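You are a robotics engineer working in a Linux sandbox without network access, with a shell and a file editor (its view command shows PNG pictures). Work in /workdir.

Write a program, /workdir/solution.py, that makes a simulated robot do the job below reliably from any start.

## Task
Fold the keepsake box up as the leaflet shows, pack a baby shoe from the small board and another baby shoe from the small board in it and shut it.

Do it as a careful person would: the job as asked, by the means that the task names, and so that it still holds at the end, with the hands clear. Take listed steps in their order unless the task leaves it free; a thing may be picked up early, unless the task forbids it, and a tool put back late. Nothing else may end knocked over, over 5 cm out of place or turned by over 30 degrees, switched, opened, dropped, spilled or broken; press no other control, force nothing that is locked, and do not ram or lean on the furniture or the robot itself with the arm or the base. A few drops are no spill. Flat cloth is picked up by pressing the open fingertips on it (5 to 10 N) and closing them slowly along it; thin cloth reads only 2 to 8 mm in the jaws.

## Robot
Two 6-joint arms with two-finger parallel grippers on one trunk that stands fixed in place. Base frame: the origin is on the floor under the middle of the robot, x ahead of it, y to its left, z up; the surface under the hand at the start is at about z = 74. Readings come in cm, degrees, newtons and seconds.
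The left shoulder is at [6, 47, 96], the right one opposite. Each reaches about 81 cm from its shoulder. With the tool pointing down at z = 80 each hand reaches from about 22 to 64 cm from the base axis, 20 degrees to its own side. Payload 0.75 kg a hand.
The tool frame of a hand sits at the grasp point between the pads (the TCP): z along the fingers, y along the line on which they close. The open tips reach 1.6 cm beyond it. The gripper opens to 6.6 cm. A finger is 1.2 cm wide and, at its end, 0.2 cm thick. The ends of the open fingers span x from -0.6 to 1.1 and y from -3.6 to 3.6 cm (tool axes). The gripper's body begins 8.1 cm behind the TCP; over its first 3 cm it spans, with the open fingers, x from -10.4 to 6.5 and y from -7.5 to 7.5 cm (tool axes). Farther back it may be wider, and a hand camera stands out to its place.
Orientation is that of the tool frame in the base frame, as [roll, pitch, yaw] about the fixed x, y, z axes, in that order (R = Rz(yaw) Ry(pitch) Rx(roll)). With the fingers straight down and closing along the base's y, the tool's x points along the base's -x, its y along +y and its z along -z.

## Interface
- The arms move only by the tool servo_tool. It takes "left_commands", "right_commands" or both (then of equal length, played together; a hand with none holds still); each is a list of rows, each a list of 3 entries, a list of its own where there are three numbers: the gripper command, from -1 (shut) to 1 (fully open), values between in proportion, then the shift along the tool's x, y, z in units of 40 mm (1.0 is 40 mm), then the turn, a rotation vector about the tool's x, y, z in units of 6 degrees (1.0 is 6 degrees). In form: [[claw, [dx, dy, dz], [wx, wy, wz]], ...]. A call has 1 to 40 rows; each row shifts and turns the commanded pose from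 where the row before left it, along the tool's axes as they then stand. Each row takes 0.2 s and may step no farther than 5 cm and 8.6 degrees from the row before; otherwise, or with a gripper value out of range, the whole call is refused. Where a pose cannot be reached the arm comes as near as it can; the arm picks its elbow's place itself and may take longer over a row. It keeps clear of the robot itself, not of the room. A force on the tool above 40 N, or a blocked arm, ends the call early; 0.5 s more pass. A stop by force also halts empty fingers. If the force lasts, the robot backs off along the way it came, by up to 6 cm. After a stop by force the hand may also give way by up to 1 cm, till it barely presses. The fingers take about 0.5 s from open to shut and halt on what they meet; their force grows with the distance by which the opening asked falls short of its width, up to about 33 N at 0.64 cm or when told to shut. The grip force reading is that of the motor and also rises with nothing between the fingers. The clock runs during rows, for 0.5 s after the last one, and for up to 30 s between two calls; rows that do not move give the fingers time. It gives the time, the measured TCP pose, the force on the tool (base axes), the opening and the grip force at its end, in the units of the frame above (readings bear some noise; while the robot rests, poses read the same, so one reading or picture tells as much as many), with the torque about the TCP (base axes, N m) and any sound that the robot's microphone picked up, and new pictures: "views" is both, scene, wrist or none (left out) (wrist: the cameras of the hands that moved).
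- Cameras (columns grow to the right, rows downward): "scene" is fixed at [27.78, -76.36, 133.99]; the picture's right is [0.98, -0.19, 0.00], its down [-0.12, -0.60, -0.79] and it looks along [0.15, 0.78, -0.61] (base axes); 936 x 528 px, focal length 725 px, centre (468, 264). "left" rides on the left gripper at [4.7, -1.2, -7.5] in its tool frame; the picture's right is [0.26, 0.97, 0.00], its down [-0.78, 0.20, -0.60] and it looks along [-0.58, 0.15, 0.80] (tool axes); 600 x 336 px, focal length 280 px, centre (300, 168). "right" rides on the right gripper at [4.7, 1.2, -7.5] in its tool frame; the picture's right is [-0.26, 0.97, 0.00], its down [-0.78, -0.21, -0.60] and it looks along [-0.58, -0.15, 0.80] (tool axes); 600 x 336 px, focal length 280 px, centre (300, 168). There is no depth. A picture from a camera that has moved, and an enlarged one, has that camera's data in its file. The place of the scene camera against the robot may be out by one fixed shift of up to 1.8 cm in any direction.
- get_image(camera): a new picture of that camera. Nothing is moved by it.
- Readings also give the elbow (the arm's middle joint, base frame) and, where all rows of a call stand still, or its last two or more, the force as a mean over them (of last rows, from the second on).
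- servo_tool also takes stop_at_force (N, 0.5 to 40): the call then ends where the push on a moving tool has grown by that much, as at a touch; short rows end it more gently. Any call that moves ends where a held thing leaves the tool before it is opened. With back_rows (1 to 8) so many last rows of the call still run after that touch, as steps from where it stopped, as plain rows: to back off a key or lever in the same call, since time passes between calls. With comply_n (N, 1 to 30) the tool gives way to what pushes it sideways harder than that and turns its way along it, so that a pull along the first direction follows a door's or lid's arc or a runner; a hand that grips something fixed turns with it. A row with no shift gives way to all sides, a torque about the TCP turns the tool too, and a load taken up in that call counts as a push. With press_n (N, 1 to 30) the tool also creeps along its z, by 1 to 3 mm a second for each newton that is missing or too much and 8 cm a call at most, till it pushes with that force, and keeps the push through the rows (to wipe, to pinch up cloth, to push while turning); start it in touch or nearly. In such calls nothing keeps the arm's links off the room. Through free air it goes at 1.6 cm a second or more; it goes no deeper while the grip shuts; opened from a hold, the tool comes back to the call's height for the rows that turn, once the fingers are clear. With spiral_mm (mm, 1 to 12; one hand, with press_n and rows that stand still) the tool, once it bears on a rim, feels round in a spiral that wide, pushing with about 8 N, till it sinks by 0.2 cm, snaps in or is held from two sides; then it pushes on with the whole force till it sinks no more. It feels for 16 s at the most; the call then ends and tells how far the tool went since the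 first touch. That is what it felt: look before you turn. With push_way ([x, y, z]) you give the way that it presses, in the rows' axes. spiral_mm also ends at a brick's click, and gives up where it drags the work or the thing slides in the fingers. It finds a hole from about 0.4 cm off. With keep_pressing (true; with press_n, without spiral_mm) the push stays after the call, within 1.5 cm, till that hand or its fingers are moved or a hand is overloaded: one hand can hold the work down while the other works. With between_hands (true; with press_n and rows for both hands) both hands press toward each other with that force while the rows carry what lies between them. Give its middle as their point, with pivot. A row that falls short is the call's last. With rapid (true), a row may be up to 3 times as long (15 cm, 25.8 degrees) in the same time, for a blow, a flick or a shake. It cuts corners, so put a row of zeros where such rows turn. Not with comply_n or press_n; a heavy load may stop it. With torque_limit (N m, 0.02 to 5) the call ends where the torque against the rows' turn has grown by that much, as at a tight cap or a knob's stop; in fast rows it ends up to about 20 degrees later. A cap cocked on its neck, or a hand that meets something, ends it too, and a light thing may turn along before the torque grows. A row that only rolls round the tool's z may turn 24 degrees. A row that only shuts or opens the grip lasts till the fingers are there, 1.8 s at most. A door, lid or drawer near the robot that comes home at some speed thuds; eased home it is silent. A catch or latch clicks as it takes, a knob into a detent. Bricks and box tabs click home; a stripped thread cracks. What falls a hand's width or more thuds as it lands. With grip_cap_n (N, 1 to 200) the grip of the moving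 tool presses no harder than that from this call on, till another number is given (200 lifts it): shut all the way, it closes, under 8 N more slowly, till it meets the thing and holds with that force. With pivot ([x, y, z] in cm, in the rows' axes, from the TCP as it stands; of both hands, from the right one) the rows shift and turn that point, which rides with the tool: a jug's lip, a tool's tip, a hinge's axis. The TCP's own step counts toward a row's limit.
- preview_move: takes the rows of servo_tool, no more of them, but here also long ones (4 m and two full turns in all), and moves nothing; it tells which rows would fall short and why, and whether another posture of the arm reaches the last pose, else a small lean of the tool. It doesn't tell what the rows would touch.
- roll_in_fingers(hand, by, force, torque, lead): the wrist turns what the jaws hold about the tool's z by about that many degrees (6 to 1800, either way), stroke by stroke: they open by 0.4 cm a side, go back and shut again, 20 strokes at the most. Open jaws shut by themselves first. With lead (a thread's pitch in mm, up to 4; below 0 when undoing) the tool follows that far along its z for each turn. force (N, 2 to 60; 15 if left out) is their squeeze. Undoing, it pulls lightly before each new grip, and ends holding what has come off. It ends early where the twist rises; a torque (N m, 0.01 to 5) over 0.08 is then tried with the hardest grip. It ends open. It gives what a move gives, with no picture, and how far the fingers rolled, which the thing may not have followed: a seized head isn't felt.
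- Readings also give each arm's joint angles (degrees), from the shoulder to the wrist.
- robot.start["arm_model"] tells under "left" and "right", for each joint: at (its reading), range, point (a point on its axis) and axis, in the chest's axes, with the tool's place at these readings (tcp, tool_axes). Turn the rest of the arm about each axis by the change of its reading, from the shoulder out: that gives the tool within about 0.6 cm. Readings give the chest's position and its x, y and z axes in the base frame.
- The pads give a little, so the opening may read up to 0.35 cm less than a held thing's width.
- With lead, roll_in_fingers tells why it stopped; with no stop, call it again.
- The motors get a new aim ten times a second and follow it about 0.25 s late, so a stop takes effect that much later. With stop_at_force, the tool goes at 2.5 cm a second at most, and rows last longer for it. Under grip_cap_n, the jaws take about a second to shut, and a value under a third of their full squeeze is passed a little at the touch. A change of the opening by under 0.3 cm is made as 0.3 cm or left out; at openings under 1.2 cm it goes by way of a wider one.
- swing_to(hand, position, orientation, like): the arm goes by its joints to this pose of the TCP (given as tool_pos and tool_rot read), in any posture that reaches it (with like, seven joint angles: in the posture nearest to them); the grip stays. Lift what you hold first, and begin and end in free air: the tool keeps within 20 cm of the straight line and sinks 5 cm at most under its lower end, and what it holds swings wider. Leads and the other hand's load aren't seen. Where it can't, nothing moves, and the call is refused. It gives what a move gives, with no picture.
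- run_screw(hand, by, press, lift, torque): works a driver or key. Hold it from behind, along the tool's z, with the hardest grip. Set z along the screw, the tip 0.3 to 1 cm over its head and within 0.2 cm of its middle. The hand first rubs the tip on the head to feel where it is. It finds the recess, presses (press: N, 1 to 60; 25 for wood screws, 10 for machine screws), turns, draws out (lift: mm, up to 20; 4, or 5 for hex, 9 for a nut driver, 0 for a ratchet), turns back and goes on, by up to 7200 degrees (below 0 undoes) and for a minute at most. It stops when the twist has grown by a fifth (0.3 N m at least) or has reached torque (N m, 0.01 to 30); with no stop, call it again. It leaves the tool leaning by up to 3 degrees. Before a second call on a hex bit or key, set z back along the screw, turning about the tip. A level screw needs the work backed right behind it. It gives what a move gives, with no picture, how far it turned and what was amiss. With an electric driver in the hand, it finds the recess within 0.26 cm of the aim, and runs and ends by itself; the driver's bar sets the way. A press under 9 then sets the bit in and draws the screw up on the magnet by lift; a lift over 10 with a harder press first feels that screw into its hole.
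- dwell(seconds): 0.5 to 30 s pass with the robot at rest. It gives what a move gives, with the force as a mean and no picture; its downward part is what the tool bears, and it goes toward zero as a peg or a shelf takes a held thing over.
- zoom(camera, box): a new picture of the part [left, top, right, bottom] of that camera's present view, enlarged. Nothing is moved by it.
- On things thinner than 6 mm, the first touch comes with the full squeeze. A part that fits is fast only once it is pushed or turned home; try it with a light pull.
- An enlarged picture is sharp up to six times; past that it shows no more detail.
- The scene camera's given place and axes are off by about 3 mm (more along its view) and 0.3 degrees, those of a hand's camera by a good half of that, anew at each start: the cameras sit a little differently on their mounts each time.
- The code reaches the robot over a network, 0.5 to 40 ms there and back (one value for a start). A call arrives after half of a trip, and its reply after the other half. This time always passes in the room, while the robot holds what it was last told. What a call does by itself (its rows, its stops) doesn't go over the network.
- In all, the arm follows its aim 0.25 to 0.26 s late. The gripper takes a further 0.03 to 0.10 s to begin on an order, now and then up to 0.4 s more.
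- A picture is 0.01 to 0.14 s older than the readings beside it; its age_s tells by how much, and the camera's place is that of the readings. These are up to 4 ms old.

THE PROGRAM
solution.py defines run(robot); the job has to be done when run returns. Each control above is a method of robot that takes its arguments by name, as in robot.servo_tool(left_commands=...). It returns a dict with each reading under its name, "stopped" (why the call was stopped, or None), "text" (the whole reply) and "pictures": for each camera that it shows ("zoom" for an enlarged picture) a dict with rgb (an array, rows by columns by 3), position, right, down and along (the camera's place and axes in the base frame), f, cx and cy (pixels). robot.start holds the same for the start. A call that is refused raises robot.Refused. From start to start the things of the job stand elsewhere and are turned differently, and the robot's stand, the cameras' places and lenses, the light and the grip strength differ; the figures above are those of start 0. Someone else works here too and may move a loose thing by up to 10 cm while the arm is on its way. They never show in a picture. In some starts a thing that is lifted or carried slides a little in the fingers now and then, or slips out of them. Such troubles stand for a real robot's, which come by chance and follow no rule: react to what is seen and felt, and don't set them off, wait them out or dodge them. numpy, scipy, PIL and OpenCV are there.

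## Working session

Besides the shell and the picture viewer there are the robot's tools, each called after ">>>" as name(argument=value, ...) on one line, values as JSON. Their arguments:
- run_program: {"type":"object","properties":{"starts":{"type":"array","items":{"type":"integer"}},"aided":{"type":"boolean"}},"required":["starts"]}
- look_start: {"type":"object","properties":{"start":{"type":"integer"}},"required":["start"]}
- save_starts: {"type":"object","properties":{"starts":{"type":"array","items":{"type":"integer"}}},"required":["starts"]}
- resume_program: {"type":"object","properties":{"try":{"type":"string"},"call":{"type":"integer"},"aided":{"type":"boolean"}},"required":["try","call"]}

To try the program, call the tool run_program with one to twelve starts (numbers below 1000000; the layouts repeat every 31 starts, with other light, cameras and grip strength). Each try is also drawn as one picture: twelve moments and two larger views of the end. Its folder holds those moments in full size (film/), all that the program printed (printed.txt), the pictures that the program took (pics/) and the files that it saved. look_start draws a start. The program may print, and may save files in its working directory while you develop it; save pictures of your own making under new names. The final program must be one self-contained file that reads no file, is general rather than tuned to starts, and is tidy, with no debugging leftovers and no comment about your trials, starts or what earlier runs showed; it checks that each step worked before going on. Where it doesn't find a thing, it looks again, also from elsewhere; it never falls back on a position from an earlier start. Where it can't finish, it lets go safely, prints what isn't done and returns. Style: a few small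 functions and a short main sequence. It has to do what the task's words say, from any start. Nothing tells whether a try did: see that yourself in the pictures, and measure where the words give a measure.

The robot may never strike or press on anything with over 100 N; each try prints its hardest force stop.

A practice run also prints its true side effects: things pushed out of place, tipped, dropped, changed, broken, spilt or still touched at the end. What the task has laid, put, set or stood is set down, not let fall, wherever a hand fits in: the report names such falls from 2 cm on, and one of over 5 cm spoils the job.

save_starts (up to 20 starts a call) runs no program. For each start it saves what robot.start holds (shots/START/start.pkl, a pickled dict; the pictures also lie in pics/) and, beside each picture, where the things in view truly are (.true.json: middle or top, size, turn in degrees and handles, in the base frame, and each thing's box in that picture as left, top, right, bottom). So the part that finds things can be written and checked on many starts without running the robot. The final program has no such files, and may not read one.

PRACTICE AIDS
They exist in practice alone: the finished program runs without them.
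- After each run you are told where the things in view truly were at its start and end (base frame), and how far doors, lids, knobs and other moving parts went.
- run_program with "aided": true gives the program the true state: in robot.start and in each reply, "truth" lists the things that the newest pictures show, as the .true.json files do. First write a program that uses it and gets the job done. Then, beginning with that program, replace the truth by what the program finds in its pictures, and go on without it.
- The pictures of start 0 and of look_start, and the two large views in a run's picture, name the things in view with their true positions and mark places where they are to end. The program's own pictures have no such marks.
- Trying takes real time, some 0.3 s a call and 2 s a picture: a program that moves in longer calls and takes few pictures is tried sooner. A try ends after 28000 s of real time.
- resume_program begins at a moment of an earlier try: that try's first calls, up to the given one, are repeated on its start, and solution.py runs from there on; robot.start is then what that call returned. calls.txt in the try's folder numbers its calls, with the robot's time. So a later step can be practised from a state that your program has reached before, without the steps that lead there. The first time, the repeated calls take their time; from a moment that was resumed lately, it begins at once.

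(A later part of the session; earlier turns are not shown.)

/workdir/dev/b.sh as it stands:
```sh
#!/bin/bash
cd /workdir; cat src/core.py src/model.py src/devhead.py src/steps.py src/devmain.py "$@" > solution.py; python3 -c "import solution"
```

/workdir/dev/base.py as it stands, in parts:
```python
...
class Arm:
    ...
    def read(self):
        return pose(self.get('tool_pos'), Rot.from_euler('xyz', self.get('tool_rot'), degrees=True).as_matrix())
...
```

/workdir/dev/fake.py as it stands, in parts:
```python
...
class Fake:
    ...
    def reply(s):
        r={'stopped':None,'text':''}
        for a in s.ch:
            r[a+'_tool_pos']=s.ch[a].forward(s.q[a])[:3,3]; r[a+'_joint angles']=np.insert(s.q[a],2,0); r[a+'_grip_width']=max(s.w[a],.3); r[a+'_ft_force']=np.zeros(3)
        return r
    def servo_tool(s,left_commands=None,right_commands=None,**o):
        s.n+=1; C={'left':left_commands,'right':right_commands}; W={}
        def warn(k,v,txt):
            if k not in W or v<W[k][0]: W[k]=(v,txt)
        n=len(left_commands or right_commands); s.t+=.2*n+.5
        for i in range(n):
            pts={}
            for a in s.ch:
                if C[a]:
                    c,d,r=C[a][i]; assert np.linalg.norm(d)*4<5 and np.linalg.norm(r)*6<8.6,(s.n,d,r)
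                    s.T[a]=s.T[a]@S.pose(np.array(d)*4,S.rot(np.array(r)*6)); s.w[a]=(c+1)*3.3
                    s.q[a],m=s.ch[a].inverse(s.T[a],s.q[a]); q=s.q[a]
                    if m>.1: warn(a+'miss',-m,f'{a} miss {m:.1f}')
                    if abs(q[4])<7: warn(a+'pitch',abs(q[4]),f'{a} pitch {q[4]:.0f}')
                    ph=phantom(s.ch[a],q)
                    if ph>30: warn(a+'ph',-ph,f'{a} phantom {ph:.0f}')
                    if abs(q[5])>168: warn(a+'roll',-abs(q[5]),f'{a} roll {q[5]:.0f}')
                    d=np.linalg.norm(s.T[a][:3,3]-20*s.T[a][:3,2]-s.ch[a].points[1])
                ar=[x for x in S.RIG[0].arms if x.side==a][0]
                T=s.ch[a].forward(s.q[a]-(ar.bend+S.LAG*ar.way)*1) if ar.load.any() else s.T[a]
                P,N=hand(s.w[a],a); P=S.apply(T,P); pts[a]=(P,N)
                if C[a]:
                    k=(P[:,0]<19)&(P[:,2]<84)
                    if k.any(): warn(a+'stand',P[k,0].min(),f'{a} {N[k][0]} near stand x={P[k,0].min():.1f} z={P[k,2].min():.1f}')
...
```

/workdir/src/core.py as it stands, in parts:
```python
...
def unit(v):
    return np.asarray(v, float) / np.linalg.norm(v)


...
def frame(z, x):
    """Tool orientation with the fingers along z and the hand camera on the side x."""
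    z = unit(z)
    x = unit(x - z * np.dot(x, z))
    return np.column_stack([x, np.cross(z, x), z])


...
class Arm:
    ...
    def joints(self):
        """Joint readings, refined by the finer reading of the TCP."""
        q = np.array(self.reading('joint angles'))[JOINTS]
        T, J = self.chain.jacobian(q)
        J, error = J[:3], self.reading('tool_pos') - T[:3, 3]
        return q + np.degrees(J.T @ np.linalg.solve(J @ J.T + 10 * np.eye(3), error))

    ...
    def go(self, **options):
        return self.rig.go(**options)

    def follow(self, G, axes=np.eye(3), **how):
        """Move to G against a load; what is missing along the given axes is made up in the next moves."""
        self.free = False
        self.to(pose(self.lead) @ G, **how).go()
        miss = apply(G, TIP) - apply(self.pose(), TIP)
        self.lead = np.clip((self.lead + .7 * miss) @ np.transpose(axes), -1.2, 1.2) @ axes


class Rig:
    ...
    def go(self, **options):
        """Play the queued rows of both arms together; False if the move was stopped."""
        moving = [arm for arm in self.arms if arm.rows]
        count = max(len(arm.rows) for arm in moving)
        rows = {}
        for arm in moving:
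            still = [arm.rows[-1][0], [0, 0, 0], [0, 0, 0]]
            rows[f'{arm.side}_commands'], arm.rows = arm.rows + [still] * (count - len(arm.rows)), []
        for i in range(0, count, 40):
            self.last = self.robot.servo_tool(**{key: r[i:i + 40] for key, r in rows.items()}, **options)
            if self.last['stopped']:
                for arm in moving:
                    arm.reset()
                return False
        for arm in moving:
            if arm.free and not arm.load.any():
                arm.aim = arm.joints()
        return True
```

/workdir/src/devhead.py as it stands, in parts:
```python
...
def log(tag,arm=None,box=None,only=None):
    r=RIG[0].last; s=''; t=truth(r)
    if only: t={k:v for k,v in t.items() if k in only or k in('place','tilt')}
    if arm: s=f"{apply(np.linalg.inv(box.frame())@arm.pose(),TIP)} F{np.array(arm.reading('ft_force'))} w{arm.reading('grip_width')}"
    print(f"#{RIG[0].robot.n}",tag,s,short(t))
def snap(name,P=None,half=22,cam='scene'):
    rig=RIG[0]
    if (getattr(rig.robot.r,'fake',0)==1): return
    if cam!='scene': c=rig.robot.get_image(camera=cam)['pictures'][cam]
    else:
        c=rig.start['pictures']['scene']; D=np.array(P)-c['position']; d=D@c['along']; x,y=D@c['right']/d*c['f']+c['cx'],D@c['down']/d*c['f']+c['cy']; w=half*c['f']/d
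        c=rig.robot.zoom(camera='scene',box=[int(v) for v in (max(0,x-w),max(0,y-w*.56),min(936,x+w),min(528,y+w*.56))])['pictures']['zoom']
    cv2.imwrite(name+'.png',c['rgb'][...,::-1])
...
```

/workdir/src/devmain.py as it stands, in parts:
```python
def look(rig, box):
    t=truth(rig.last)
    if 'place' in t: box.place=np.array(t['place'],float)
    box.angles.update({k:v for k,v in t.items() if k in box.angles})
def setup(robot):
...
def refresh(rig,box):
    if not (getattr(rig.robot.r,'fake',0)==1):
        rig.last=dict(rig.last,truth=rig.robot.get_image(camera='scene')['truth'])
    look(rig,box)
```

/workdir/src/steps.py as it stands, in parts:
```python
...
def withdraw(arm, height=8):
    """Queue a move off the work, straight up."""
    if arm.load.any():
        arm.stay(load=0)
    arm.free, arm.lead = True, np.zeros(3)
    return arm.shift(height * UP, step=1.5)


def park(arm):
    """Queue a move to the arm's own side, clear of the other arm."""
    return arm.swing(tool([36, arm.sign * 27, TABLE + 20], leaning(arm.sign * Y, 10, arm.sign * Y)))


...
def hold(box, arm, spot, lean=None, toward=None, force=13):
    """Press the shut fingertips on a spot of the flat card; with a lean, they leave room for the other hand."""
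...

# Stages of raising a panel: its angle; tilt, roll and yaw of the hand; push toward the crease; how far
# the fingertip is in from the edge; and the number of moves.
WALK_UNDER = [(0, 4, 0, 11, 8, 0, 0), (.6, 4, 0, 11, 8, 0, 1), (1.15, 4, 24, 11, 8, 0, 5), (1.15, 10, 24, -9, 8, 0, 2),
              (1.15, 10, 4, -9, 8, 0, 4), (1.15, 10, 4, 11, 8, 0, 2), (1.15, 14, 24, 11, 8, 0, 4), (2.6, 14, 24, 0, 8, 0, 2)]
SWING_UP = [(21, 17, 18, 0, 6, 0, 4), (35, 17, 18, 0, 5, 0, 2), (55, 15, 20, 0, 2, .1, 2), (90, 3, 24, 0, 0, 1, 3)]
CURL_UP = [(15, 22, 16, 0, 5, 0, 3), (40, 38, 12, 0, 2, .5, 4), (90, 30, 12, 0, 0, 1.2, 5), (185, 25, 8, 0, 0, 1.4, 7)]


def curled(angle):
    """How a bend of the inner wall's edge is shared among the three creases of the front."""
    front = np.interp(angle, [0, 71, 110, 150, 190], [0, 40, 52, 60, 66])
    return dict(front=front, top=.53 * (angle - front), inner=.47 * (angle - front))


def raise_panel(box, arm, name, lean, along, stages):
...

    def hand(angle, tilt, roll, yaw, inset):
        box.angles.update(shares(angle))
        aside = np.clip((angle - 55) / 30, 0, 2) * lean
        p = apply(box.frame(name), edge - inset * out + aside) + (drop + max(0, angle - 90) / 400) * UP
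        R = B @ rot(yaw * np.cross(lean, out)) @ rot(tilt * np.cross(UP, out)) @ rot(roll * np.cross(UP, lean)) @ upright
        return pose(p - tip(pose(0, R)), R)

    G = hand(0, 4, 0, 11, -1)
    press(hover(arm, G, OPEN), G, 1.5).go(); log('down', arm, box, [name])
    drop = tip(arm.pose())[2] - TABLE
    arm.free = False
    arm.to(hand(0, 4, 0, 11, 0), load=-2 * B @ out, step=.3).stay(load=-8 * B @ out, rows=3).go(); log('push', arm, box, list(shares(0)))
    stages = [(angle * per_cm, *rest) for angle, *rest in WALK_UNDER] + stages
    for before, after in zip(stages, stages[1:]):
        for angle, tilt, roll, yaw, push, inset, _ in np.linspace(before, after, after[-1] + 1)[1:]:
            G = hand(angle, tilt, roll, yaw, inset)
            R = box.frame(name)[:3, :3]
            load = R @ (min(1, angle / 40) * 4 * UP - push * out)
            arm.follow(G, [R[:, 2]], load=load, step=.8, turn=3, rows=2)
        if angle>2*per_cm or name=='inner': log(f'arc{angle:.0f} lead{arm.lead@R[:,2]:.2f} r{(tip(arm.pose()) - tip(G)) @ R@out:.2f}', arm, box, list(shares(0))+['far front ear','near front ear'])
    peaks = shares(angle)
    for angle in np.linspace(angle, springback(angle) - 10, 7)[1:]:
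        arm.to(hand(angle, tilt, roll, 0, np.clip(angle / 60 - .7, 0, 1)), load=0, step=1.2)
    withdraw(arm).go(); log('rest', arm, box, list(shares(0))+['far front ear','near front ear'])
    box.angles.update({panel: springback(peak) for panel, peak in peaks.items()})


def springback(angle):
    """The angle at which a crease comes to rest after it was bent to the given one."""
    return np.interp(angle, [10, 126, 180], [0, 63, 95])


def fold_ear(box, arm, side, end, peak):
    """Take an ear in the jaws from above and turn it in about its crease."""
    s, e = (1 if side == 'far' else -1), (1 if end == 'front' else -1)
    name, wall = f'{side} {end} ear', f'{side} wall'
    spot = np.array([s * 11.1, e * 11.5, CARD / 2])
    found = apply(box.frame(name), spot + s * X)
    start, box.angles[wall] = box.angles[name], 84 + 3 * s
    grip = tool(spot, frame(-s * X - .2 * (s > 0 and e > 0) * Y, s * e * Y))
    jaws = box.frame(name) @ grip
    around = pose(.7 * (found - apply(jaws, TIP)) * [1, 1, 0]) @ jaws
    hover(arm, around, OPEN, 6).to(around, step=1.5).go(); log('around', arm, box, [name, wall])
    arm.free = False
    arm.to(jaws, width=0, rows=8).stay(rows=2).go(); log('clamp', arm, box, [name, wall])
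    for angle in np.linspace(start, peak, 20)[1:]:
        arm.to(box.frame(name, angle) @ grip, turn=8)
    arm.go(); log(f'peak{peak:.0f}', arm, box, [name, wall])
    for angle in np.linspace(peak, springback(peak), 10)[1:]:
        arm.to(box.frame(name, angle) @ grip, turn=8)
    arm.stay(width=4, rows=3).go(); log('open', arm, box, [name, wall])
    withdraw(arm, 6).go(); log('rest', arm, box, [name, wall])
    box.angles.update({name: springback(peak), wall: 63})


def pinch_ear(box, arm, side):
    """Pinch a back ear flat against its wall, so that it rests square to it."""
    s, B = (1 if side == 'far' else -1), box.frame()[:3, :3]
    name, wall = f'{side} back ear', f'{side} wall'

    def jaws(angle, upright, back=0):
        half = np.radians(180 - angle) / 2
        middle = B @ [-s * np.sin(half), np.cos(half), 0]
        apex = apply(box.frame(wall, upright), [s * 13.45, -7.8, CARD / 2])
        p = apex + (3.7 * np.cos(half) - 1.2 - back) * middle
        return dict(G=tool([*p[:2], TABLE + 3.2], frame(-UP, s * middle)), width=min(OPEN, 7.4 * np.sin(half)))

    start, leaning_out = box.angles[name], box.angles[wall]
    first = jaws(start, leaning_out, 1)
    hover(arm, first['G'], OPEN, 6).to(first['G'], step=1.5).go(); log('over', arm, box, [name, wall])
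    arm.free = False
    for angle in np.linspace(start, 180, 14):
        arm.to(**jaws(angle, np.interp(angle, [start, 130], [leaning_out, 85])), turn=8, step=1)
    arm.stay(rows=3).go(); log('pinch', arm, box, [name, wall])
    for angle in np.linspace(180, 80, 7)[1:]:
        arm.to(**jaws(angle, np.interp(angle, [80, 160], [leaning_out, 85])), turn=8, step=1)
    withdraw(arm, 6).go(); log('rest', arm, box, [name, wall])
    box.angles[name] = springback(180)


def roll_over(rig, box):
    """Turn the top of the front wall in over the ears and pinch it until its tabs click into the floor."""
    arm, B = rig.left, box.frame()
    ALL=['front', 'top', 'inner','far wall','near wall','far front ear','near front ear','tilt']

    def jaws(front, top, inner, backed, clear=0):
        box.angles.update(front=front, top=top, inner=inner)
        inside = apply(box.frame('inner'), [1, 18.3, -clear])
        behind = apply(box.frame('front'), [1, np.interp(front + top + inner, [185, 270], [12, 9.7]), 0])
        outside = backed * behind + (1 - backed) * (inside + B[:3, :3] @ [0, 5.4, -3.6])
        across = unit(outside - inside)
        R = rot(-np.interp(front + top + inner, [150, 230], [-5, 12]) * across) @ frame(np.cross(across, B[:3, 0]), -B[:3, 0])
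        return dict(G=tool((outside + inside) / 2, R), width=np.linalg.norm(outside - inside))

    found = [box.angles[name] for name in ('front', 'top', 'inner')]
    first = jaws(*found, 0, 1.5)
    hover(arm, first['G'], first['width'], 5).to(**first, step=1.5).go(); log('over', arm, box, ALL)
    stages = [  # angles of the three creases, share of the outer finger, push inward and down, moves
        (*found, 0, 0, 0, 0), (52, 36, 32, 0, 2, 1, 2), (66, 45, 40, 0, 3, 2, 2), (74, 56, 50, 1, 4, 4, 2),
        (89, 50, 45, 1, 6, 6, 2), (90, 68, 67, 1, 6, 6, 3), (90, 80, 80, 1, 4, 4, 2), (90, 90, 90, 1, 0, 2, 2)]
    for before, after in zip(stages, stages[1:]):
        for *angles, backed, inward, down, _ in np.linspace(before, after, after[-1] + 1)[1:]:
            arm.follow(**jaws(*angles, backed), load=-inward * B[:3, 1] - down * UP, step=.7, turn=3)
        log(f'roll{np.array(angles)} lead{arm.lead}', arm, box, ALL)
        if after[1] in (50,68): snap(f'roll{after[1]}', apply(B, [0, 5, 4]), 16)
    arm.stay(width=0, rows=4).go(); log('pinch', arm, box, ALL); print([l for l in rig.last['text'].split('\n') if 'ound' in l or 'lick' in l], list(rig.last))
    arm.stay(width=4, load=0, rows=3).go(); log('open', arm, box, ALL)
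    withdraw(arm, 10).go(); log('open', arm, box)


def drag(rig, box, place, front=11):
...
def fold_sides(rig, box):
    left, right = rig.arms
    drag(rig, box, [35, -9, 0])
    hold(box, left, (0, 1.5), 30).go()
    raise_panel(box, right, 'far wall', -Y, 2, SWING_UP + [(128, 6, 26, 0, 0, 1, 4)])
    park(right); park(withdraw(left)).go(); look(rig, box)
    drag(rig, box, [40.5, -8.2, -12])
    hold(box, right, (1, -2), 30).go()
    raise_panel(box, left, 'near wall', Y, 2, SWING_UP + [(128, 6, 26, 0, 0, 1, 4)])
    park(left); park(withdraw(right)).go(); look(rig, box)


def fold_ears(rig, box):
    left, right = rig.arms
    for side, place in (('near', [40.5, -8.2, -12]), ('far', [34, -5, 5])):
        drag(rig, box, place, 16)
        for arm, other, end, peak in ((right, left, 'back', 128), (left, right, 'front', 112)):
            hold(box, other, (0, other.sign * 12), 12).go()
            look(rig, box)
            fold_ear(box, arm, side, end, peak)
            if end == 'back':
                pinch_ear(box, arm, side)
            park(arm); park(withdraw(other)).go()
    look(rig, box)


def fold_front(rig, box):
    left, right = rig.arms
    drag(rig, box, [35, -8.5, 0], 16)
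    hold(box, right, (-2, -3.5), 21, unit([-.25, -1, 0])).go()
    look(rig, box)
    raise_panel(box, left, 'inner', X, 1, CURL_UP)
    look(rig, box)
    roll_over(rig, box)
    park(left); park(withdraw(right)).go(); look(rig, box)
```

>>> resume_program(try="runs/036_start0", call=56, aided=true)

```text
start 0: the program ran to its end; ended at 276 s after 21 calls; force stops 0; side effects: keepsake is still touched; picture: runs/039_start0/film.png
truly, at the start (base frame, cm): keepsake box middle [41.0, -1.6, 74.1], turned -171.0 degrees; baby shoe middle [44.2, 27.9, 76.2], turned -68.0 degrees; keepsake box inside top [41.0, -1.8, 74.3], turned -171.0 degrees; baby shoe middle [30.9, 23.5, 76.2], turned -73.0 degrees; keepsake box right side middle [30.2, -3.4, 74.1], turned to -0.0 degrees (shut 90.0, open 0.0); keepsake box right back ear middle [32.0, -14.0, 74.1], turned to 0.0 degrees (shut 90.0, open 0.0); keepsake box back wall middle [42.8, -12.4, 74.1], turned to -0.0 degrees (shut 90.0, open 0.0); keepsake box right front ear middle [28.5, 7.2, 74.1], turned to -0.0 degrees (shut 90.0, open 0.0); keepsake box right lid wing middle [34.9, -24.6, 74.1], turned to 0.0 degrees (shut 90.0, open 0.0); keepsake box lid middle [44.5, -22.6, 74.1], turned to 0.0 degrees (shut 90.0, open 0.0); keepsake box front wall middle [39.2, 9.2, 74.1], turned to -0.0 degrees (shut 90.0, open 0.0); keepsake box left side middle [51.8, 0.2, 74.1], turned to -0.0 degrees (shut 90.0, open 0.0); keepsake box left back ear middle [53.5, -10.4, 74.1], turned to 0.0 degrees (shut 90.0, open 0.0); keepsake box wall top middle [38.7, 12.2, 74.1], turned to -0.0 degrees (shut 90.0, open 0.0); small board middle [37.5, 25.8, 74.2], turned -71.0 degrees; keepsake box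 inner wall middle [38.2, 15.2, 74.1], turned to -0.0 degrees (shut 90.0, open 0.0)
truly, at the end (base frame, cm): keepsake box middle [35.4, -9.7, 74.1], turned -177.0 degrees; baby shoe middle [44.2, 27.9, 76.2], turned -68.0 degrees; keepsake box inside top [35.4, -9.9, 74.3], turned -177.0 degrees; baby shoe middle [30.9, 23.5, 76.2], turned -73.0 degrees; keepsake box left side middle [43.7, -9.3, 76.9], turned to 84.9 degrees (shut 90.0, open 0.0); keepsake box front wall middle [34.8, 1.2, 74.2], turned to 0.0 degrees (shut 90.0, open 0.0); keepsake box left back ear middle [44.5, -20.1, 76.9], turned to -5.4 degrees (shut 90.0, open 0.0); keepsake box right side middle [24.4, -10.2, 74.2], turned to 0.1 degrees (shut 90.0, open 0.0); keepsake box wall top middle [34.7, 4.3, 74.2], turned to 0.7 degrees (shut 90.0, open 0.0); keepsake box left front ear middle [43.5, 1.4, 76.9], turned to -5.5 degrees (shut 90.0, open 0.0); keepsake box back wall middle [35.9, -20.7, 74.1], turned to 0.1 degrees (shut 90.0, open 0.0); keepsake box right front ear middle [24.0, 0.5, 74.2], turned to 0.1 degrees (shut 90.0, open 0.0); keepsake box inner wall middle [34.6, 7.3, 74.2], turned to -0.0 degrees (shut 90.0, open 0.0); keepsake box right back ear middle [25.0, -21.0, 74.2], turned to 0.1 degrees (shut 90.0, open 0.0); keepsake box left lid wing middle [46.2, -30.9, 74.2], turned to 0.2 degrees (shut 90.0, open 0.0); keepsake box lid middle [36.3, -31.0, 74.2], turned to -0.1 degrees (shut 90.0, open 0.0)
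truly, parts that move: keepsake box right side turns from 90 (shut) to 0 (open) degrees: -0 at the start, -0 to 0.1 on the way, 0.1 at the end; keepsake box right back ear turns from 90 (shut) to 0 (open) degrees: 0 at the start, 0 to 0.1 on the way, 0.1 at the end; keepsake box back wall turns from 90 (shut) to 0 (open) degrees: -0 at the start, -0.1 to 0.1 on the way, 0.1 at the end; keepsake box right front ear turns from 90 (shut) to 0 (open) degrees: -0 at the start, -0 to 0.2 on the way, 0.1 at the end; keepsake box right lid wing turns from 90 (shut) to 0 (open) degrees: 0 at the start, 0 to 0.2 on the way, 0.2 at the end; keepsake box lid turns from 90 (shut) to 0 (open) degrees: 0 at the start, -0.1 to 0.1 on the way, -0.1 at the end; keepsake box front wall turns from 90 (shut) to 0 (open) degrees: -0 at the start, -0.1 to 0.1 on the way, 0 at the end; keepsake box left side turns from 90 (shut) to 0 (open) degrees: -0 at the start, -0 to 142.5 on the way, 84.9 at the end
0 10 125.2 125.9 (0.1, 0.0) rest 74.2 0.1 0.0
0 30 125.0 125.2 (0.1, 0.0) rest 74.2 0.1 0.0
0 30 125.4 125.5 (0.1, 0.0) rest 74.2 0.1 0.0
12 0 134.4 134.4 (-0.5, -0.4) rest 76.6 -0.5 -0.5
12 10 134.7 134.8 (-1.1, -1.1) rest 80.1 -1.1 -1.1
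12 30 134.9 134.9 (-1.3, -1.3) rest 80.2 -1.3 -1.3
20 0 138.4 138.4 (-7.0, -7.0) rest 81.1 -1.0 -1.0
20 20 139.4 142.5 (-17.3, -17.3) rest 84.9 -5.5 -5.4
```

```bash
cd /workdir; python3 - <<'E'
s=open('src/core.py').read()
s=s.replace("""                arm.aim = arm.joints()
        return True
""","""                arm.aim = arm.joints()
        return True

    def wait(self, seconds):
        self.last = self.robot.dwell(seconds=seconds)
""")
open('src/core.py','w').write(s)
s=open('dev/fake.py').read()
s=s.replace("    def servo_tool(s,","    def dwell(s,seconds): s.t+=seconds; return s.reply()\n    def servo_tool(s,")
open('dev/fake.py','w').write(s)
s=open('src/steps.py').read()
a=s.index('def pinch_ear'); b=s.index('def roll_over'); open('dev/pinch_ear.txt','w').write(s[a:b]); s=s[:a]+s[b:]
s=s.replace("""            if end == 'back':
                pinch_ear(box, arm, side)
""","")
s=s.replace("""    front = np.interp(angle, [0, 71, 110, 150, 190], [0, 40, 52, 60, 66])
    return dict(front=front, top=.53 * (angle - front), inner=.47 * (angle - front))
""","""    front = np.interp(angle, [0, 40, 100, 116, 150, 180], [0, 25, 85, 91, 91, 84])
    inner = np.interp(angle, [0, 40, 100, 116], [0, 7, 7, 12])
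    return dict(front=front, top=angle - front - inner, inner=inner)
""")
s=s.replace("(40, 38, 12, 0, 2, .5, 4), (90, 30, 12, 0, 0, 1.2, 5), (185, 25, 8, 0, 0, 1.4, 7)]","(40, 38, 12, 0, 2, .5, 4), (100, 25, 8, 0, 0, 1, 7), (180, 25, 4, 0, 0, 1, 8)]")
s=s.replace("aside = np.clip((angle - 55) / 30, 0, 2) * lean","aside = np.clip((angle - 55) / 30, 0, 2) * lean * (name != 'inner')")
s=s.replace("""    peaks = shares(angle)
""","""    for _ in range(4 * (name != 'inner')):
        arm.follow(G, [R[:, 2]], rows=8)
        log(f'hold lead{arm.lead@R[:,2]:.2f}', arm, box, list(shares(0))+['far front ear','near front ear'])
    peaks = shares(angle)
""")
s=s.replace("for angle in np.linspace(angle, springback(angle) - 10, 7)[1:]:","for angle in np.linspace(angle, springback(angle) - 10 - 30 * (name == 'inner'), 7)[1:]:")
s=s.replace("np.interp(angle, [10, 126, 180], [0, 63, 95])","max(0, .66 * angle - 10)")
s=s.replace("SWING_UP + [(128, 6, 26, 0, 0, 1, 4)]","SWING_UP + [(146, 6, 26, 0, 0, 1, 6)]")
s=s.replace("    arm.go(); log(f'peak{peak:.0f}', arm, box, [name, wall])","    arm.go(); arm.rig.wait(7); log(f'peak{peak:.0f}', arm, box, [name, wall])")
s=s.replace("frame(-s * X - .2 * (s > 0 and e > 0) * Y, s * e * Y))","frame(-s * X, s * e * Y))")
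s=s.replace("start, box.angles[wall] = box.angles[name], 84 + 3 * s","start, box.angles[wall] = box.angles[name], 87")
s=s.replace("box.angles.update({name: springback(peak), wall: 63})","box.angles[name] = springback(peak)")
a=s.index('def fold_ears'); b=s.index('def fold_front')
s=s[:a]+'''def fold_ears(rig, box):
    left, right = rig.arms
    for side, place, jobs in (('near', [38, -4.5, 0], ((right, 'back', left, (0, 12)), (left, 'front', right, (0, -12)))),
                              ('far', [33.5, -14.5, 0], ((right, 'front', left, (-3, 18)), (right, 'back', left, (0, 10))))):
        drag(rig, box, place, 16)
        for arm, end, other, spot in jobs:
            hold(box, other, spot, 14).go()
            look(rig, box)
            fold_ear(box, arm, side, end, 155)
            park(arm); park(withdraw(other)).go()
    look(rig, box)


'''+s[b:]
s=s.replace("""        (*found, 0, 0, 0, 0), (52, 36, 32, 0, 2, 1, 2), (66, 45, 40, 0, 3, 2, 2), (74, 56, 50, 1, 4, 4, 2),
        (89, 50, 45, 1, 6, 6, 2), (90, 68, 67, 1, 6, 6, 3), (90, 80, 80, 1, 4, 4, 2), (90, 90, 90, 1, 0, 2, 2)]""",
"""        (*found, 0, 0, 0, 0), (70, 60, 5, 0, 2, 1, 2), (80, 75, 8, 0, 3, 2, 2), (82, 85, 10, 1, 3, 4, 2),
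        (90, 88, 10, 1, 4, 5, 2), (90, 93, 45, 1, 4, 6, 3), (90, 92, 70, 1, 4, 4, 2), (90, 90, 90, 1, 0, 2, 2)]""")
s=s.replace("if after[1] in (50,68): snap(f'roll{after[1]}'","if after[1] in (88,93): snap(f'roll{after[1]}'")
open('src/steps.py','w').write(s)
E
cat > src/m1.py <<'E'
def run(robot):
    rig,box=setup(robot)
    park(rig.left); park(rig.right).go(); refresh(rig,box)
    fold_sides(rig,box); log('SIDES')
    fold_ears(rig,box); log('EARS')
    fold_front(rig,box); log('FRONT')
E
dev/b.sh src/m1.py; python3 dev/fake.py 0 2>&1 | cut -c1-150 | grep -vE "phantom 3[0-3]$"
```

```text
!! 65 raise_panel:457<fold_sides:553 left phantom 34
!! 66 follow:214<raise_panel:464<fold_sides:553 left phantom 34
!! 142 fold_ear:491<fold_ears:565 right phantom 43
!! 143 fold_ear:493<fold_ears:565 right phantom 41
!! 144 fold_ear:496<fold_ears:565 right phantom 39
!! 167 raise_panel:457<fold_front:575 left finger1 in shoe zone y=17.5 z=77.0
!! 205 follow:214<raise_panel:464<fold_front:575 left phantom 33; hands 1.1 L.finger-1 R.cam row1/2
!! 206 follow:214<raise_panel:464<fold_front:575 left phantom 34; hands 0.6 L.finger-1 R.cam row1/2
!! 207 follow:214<raise_panel:464<fold_front:575 left phantom 35; hands 0.2 L.finger-1 R.cam row1/2
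!! 208 follow:214<raise_panel:464<fold_front:575 left phantom 35; hands 0.3 L.finger-1 R.cam row1/2
!! 209 follow:214<raise_panel:464<fold_front:575 left phantom 34; hands 0.2 L.finger-1 R.cam row1/2
!! 210 raise_panel:472<fold_front:575 left phantom 35; hands 0.2 L.finger-1 R.cam row0/20
!! 222 follow:214<roll_over:526<fold_front:577 left phantom 33; hands 1.5 L.rail R.cam row1/2
!! 223 follow:214<roll_over:526<fold_front:577 left phantom 37; hands 0.8 L.rail R.cam row1/2
!! 224 follow:214<roll_over:526<fold_front:577 left phantom 39; hands 1.0 L.rail R.cam row0/1
!! 225 follow:214<roll_over:526<fold_front:577 left phantom 35; hands 1.1 L.rail R.cam row0/1
!! 226 follow:214<roll_over:526<fold_front:577 left phantom 32; hands 1.3 L.rail R.cam row0/3
calls 231 time 508.69999999999965 #235 FRONT   None
```

```bash
cd /workdir; python3 - <<'E'
s=open('src/steps.py').read()
a=s.index('# Stages of raising'); b=s.index('def curled')
s=s[:a]+'''# Stages of raising a panel: its angle; tilt, roll and yaw of the hand; push toward the crease; how far
# the fingertip is in from the edge and along it; and the number of moves.
WALK_UNDER = [(0, 4, 0, 11, 8, 0, 0, 0), (.6, 4, 0, 11, 8, 0, 0, 1), (1.15, 4, 24, 11, 8, 0, 0, 5),
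              (1.15, 10, 24, -9, 8, 0, 0, 2), (1.15, 10, 4, -9, 8, 0, 0, 4), (1.15, 10, 4, 11, 8, 0, 0, 2),
              (1.15, 14, 24, 11, 8, 0, 0, 4), (2.6, 14, 24, 0, 8, 0, 0, 2)]
SWING_UP = [(21, 17, 18, 0, 6, 0, 0, 4), (35, 17, 18, 0, 5, 0, 0, 2), (55, 15, 20, 0, 2, .1, 0, 2), (90, 3, 24, 0, 0, 1, 1.2, 3)]
CURL_UP = [(15, 22, 16, 0, 5, 0, 0, 3), (40, 38, 12, 0, 2, .5, 0, 4), (100, 25, 8, 0, 0, 1, -4, 7), (178, 25, 0, 0, 0, 1, -4.5, 8)]


'''+s[b:]
s=s.replace("def hand(angle, tilt, roll, yaw, inset):","def hand(angle, tilt, roll, yaw, inset, aside=0):")
s=s.replace("        aside = np.clip((angle - 55) / 30, 0, 2) * lean * (name != 'inner')\n","")
s=s.replace("edge - inset * out + aside)","edge - inset * out + aside * lean)")
s=s.replace("push, inset, _ in np.linspace(before, after, after[-1] + 1)[1:]:\n            G = hand(angle, tilt, roll, yaw, inset)","push, inset, aside, _ in np.linspace(before, after, after[-1] + 1)[1:]:\n            G = hand(angle, tilt, roll, yaw, inset, aside)")
s=s.replace("np.clip(angle / 60 - .7, 0, 1)), load=0","np.clip(angle / 60 - .7, 0, 1), aside), load=0")
s=s.replace("(146, 6, 26, 0, 0, 1, 6)","(146, 6, 26, 0, 0, 1, 2, 6)")
s=s.replace("hold(box, right, (-2, -3.5), 21, unit([-.25, -1, 0]))","hold(box, right, (2, -3), 20)")
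s=s.replace("[1, 18.3, -clear]","[-3.5, 18.6, -clear]").replace("[1, np.interp(front","[-3.5, np.interp(front").replace("[150, 230], [-5, 12]","[150, 230], [0, 10]")
s=s.replace("[33.5, -14.5, 0], ((right, 'front', left, (-3, 18)), (right, 'back', left, (0, 10)))","[33.5, -15.5, 0], ((right, 'front', left, (-3, 18)), (right, 'back', left, (-2, 12)))")
s=s.replace("frame(-s * X, s * e * Y))","frame(-s * X + .1 * (s + e > 0) * Y, s * e * Y))")
open('src/steps.py','w').write(s)
E
dev/b.sh src/m1.py; python3 dev/fake.py 0 2>&1 | cut -c1-150 | grep -vE "phantom 3[0-3]$"
```

```text
!! 65 raise_panel:457<fold_sides:553 left phantom 34
!! 66 follow:214<raise_panel:464<fold_sides:553 left phantom 34
!! 167 raise_panel:457<fold_front:575 left finger1 in shoe zone y=17.5 z=77.0
!! 210 raise_panel:472<fold_front:575 hands 1.5 L.finger-1 R.rail row0/19
!! 223 follow:214<roll_over:526<fold_front:577 left phantom 37
!! 224 follow:214<roll_over:526<fold_front:577 left phantom 43
!! 225 follow:214<roll_over:526<fold_front:577 left phantom 47
!! 226 follow:214<roll_over:526<fold_front:577 left phantom 48
!! 227 roll_over:529<fold_front:577 left phantom 48
!! 228 roll_over:530<fold_front:577 left phantom 47
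!! 229 roll_over:531<fold_front:577 left phantom 56
!! 230 fold_front:578 left phantom 47
calls 231 time 508.0999999999996 #235 FRONT   None
```

```bash
cd /workdir; sed -i "s/if ph>30: warn(a+'ph',-ph,f'{a} phantom {ph:.0f}')/if ph>33.5: warn(a+'ph',-ph,f'{a} phantom {ph:.0f} q{q.round(0)} at {s.T[a][:3,3].round(0)}')/" dev/fake.py; python3 dev/fake.py 0 2>&1 | cut -c1-190 | tail -5; grep -n "across" src/steps.py
```

```text
!! 227 roll_over:529<fold_front:577 left phantom 48 q[ 68.  63.  44. -16.  86.  69.] at [32. -1. 77.]
!! 228 roll_over:530<fold_front:577 left phantom 47 q[ 68.  61.  44. -16.  86.  69.] at [32. -1. 78.]
!! 229 roll_over:531<fold_front:577 left phantom 56 q[ 68.  54.  38. -16.  98.  65.] at [32. -1. 89.]
!! 230 fold_front:578 left phantom 47 q[ 65.  51.  42. -15.  96.  58.] at [33.  0. 89.]
calls 231 time 508.0999999999996 #235 FRONT   None
169:        across = unit(outside - inside)
170:        R = rot(-np.interp(front + top + inner, [150, 230], [0, 10]) * across) @ frame(np.cross(across, B[:3, 0]), -B[:3, 0])
```

```bash
cd /workdir; ls; ls src dev; wc -l src/*.py dev/*; cat src/core.py
```

```text
dev
pics
runs
shots
solution.py
src
start0
tmp
dev:
b.sh
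base.py
e1.py
e2.py
e3.py
e4.py
e5.py
e6.py
e7.py
e8.py
fake.py
fit0.py
fit1.py
geom.py
mk.sh
mont.py
pinch_ear.txt

src:
core.py
devhead.py
devmain.py
m1.py
m2.py
model.py
steps.py
x1.py
x2.py
x3.py
x4.py
  249 src/core.py
   34 src/devhead.py
   18 src/devmain.py
    6 src/m1.py
    5 src/m2.py
   62 src/model.py
  235 src/steps.py
   23 src/x1.py
   41 src/x2.py
   17 src/x3.py
   18 src/x4.py
    2 dev/b.sh
  185 dev/base.py
   25 dev/e1.py
   31 dev/e2.py
   26 dev/e3.py
   22 dev/e4.py
   36 dev/e5.py
   28 dev/e6.py
   47 dev/e7.py
   19 dev/e8.py
   84 dev/fake.py
   66 dev/fit0.py
   31 dev/fit1.py
   12 dev/geom.py
    2 dev/mk.sh
    9 dev/mont.py
   25 dev/pinch_ear.txt
 1358 total
import cv2
import numpy as np
from scipy.ndimage import map_coordinates
from scipy.optimize import least_squares
from scipy.spatial.transform import Rotation

X, Y, UP = np.eye(3)
TABLE = 74.0
OPEN = 6.6
TIP = np.array([0.3, 0, 1.6])                    # middle of the shut fingertips, tool frame
LAG = np.array([.25, .48, .41, .14, .1, .25])    # degrees by which friction holds each joint back
GIVE = np.array([.7, .2, .28, .7, .42, 2.])      # degrees by which each joint yields per N m
JOINTS = [0, 1, 3, 4, 5, 6]


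class Failure(Exception):
    """A step of the job could not be completed."""


# ---------------------------------------------------------------- geometry

def unit(v):
    return np.asarray(v, float) / np.linalg.norm(v)


def rot(v):
    """Rotation matrix of a rotation vector in degrees."""
    return cv2.Rodrigues(np.radians(np.asarray(v, float)))[0]


def rotvec(R):
    return Rotation.from_matrix(R).as_rotvec(degrees=True)


def pose(p, R=np.eye(3)):
    T = np.eye(4)
    T[:3, :3], T[:3, 3] = R, p
    return T


def about(point, v):
    """Turn by the rotation vector v about an axis through point."""
    R = rot(v)
    return pose(point - R @ point, R)


def apply(T, p):
    return np.asarray(p, float) @ T[:3, :3].T + T[:3, 3]


def frame(z, x):
    """Tool orientation with the fingers along z and the hand camera on the side x."""
    z = unit(z)
    x = unit(x - z * np.dot(x, z))
    return np.column_stack([x, np.cross(z, x), z])


def leaning(toward, degrees, camera):
    """Fingers down, the wrist leaning toward a level direction."""
    return rot(degrees * np.cross(UP, unit(toward))) @ frame(-UP, camera)


def tool(p, R, offset=0):
    """TCP pose that puts the fingertips, or a point offset from them, at p."""
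    return pose(np.asarray(p, float) - R @ (TIP + offset), R)


def blend(A, B, s):
    turn = rotvec(A[:3, :3].T @ B[:3, :3])
    return pose(A[:3, 3] + s * (B[:3, 3] - A[:3, 3]), A[:3, :3] @ rot(s * turn))


def gap(A, B):
    """Distance and angle between two poses."""
    return np.linalg.norm(B[:3, 3] - A[:3, 3]), np.linalg.norm(rotvec(A[:3, :3].T @ B[:3, :3]))


# ---------------------------------------------------------------- arms

class Chain:
    """Kinematics of one arm."""

    def __init__(self, start, side):
        model, chest = start['arm_model'][side], np.array(start['chest position'])
        self.at = np.array(model['at'])[JOINTS]
        self.limits = np.array(model['range'])[JOINTS].T
        self.points = np.array(model['point'])[JOINTS] + chest
        self.axes = np.array([unit(model['axis'][i]) for i in JOINTS])
        axes = Rotation.from_matrix(np.transpose(model['tool_axes'])).as_matrix()
        self.home = pose(model['tcp'] + chest, axes)

    def jacobian(self, q):
        T, points, axes = np.eye(4), [], []
        for point, axis, angle in zip(self.points, self.axes, q - self.at):
            points.append(apply(T, point))
            axes.append(T[:3, :3] @ axis)
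            T = T @ about(point, axis * angle)
        T = T @ self.home
        return T, np.vstack([np.cross(axes, T[:3, 3] - points).T, np.transpose(axes)])

    def forward(self, q):
        return self.jacobian(q)[0]

    def inverse(self, G, q):
        """Joint angles near q for the pose G, and the miss that remains."""
        for _ in range(40):
            T, J = self.jacobian(q)
            error = np.r_[G[:3, 3] - T[:3, 3], 20 * cv2.Rodrigues(G[:3, :3] @ T[:3, :3].T)[0].ravel()]
            if np.abs(error).max() < 2e-3:
                break
            J[3:] *= 20
            step = np.degrees(np.linalg.solve(J.T @ J + .3 * np.eye(6), J.T @ error))
            q = np.clip(q + step * min(1, 25 / np.abs(step).max()), *self.limits)
        return q, np.abs(error).max()

    def solve(self, G):
        """Joint angles for the pose G with the elbow up and the wrist bent down."""
        out = G[:3, 3] - 20 * G[:3, 2] - self.points[1]
        waist = self.axes[0][2] * np.degrees(np.arctan2(out[1], out[0]))
        spin = rotvec(frame(G[:3, 2], -out * [1, 1, 0] - 30 * UP).T @ G[:3, :3])[2]
        tries = [self.inverse(G, np.array([waist, 25, 80, 0, 60, np.clip(s * spin, -170, 170)])) for s in (1, -1)]
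        return min(tries, key=lambda t: (t[1] > .05, t[0][4] < 0, abs(t[0][3])))


class Arm:
    """Queues the rows of one arm, with allowance for its joint offsets, friction and give."""

    def __init__(self, rig, side):
        self.rig, self.side = rig, side
        self.sign = 1 if side == 'left' else -1
        self.chain = Chain(rig.start, side)
        self.offsets = np.zeros(6)
        self.width = self.reading('grip_width')
        self.free = True
        self.rows = []
        self.reset()

    def reset(self):
        self.way, self.bend, self.load, self.lead = np.zeros(6), np.zeros(6), np.zeros(3), np.zeros(3)
        self.aim = self.joints()

    def reading(self, name):
        return self.rig.last[f'{self.side}_{name}']

    def joints(self):
        """Joint readings, refined by the finer reading of the TCP."""
        q = np.array(self.reading('joint angles'))[JOINTS]
        T, J = self.chain.jacobian(q)
        J, error = J[:3], self.reading('tool_pos') - T[:3, 3]
        return q + np.degrees(J.T @ np.linalg.solve(J @ J.T + 10 * np.eye(3), error))

    def pose(self):
        return self.chain.forward(self.joints() + self.offsets)

    def goal(self):
        return self.chain.forward(self.aim + self.offsets)

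    def command(self):
        lag = LAG + [0, .008 * self.aim[1], 0, 0, 0, 0]
        return self.chain.forward(self.aim + self.bend + lag * self.way)

    def row(self, q, load, width):
        T, J = self.chain.jacobian(q)
        bend = GIVE * (J.T @ np.r_[load, np.cross(T[:3, :3] @ TIP, load)]) / 100
        before, q = self.command(), q - self.offsets
        self.way = np.clip(self.way + (q + bend - self.aim - self.bend) / .06, -1, 1)
        self.aim, self.bend, self.load, self.width = q, bend, load, width
        after = self.command()
        count = int(np.max(np.divide(gap(before, after), [4.8, 8.4]))) + 1
        for i in range(count):
            D = np.linalg.inv(blend(before, after, i / count)) @ blend(before, after, (i + 1) / count)
            self.rows.append([min(1., 2 * width / OPEN - 1), (D[:3, 3] / 4).tolist(), (rotvec(D[:3, :3]) / 6).tolist()])

    def to(self, G, load=None, width=None, step=2.5, turn=5, rows=1):
        """Queue a straight move; load is the force that the fingertips exert at its end."""
        A, load0, width0 = self.goal(), self.load, self.width
        load = load0 if load is None else load * np.ones(3)
        width = width0 if width is None else width
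        distance, angle = gap(A, G)
        count = max(rows, int(max(distance / step, angle / turn, np.linalg.norm(load - load0) / 4)) + 1)
        for s in np.arange(1, count + 1) / count:
            q, miss = self.chain.inverse(blend(A, G, s), self.aim + self.offsets)
            if miss > .5:
                raise Failure(f'the {self.side} hand cannot reach {np.round(G[:3, 3])}')
            self.row(q, load0 + s * (load - load0), width0 + s * (width - width0))
        return self

    def shift(self, by, **how):
        return self.to(pose(by) @ self.goal(), **how)

    def stay(self, **how):
        return self.to(self.goal(), **how)

    def swing(self, G, width=None):
        """Queue a move by the joints through free air."""
        q0, (q1, miss) = self.aim + self.offsets, self.chain.solve(G)
        if miss > .5:
            raise Failure(f'the {self.side} hand cannot reach {np.round(G[:3, 3])}')
        path = np.linspace(q0, q1, 21)
        poses = [self.chain.forward(q) for q in path]
        steps = np.array([gap(a, b) for a, b in zip(poses, poses[1:])]) / [3.2, 6]
        cost = np.r_[0, np.cumsum(np.maximum(steps.max(1), np.abs(q1 - q0).max() / 160 + 1e-6))]
        for c in np.linspace(0, cost[-1], int(cost[-1]) + 2)[1:]:
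            s = np.interp(c, cost, np.linspace(0, 1, 21))
            self.row(q0 + s * (q1 - q0), np.zeros(3), self.width if width is None else width)
        return self

    def go(self, **options):
        return self.rig.go(**options)

    def follow(self, G, axes=np.eye(3), **how):
        """Move to G against a load; what is missing along the given axes is made up in the next moves."""
        self.free = False
        self.to(pose(self.lead) @ G, **how).go()
        miss = apply(G, TIP) - apply(self.pose(), TIP)
        self.lead = np.clip((self.lead + .7 * miss) @ np.transpose(axes), -1.2, 1.2) @ axes


class Rig:
    """Both arms and the cameras."""

    def __init__(self, robot):
        self.robot = robot
        self.start = self.last = robot.start
        self.left, self.right = self.arms = Arm(self, 'left'), Arm(self, 'right')

    def go(self, **options):
        """Play the queued rows of both arms together; False if the move was stopped."""
        moving = [arm for arm in self.arms if arm.rows]
        count = max(len(arm.rows) for arm in moving)
        rows = {}
        for arm in moving:
            still = [arm.rows[-1][0], [0, 0, 0], [0, 0, 0]]
            rows[f'{arm.side}_commands'], arm.rows = arm.rows + [still] * (count - len(arm.rows)), []
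        for i in range(0, count, 40):
            self.last = self.robot.servo_tool(**{key: r[i:i + 40] for key, r in rows.items()}, **options)
            if self.last['stopped']:
                for arm in moving:
                    arm.reset()
                return False
        for arm in moving:
            if arm.free and not arm.load.any():
                arm.aim = arm.joints()
        return True

    def wait(self, seconds):
        self.last = self.robot.dwell(seconds=seconds)
```

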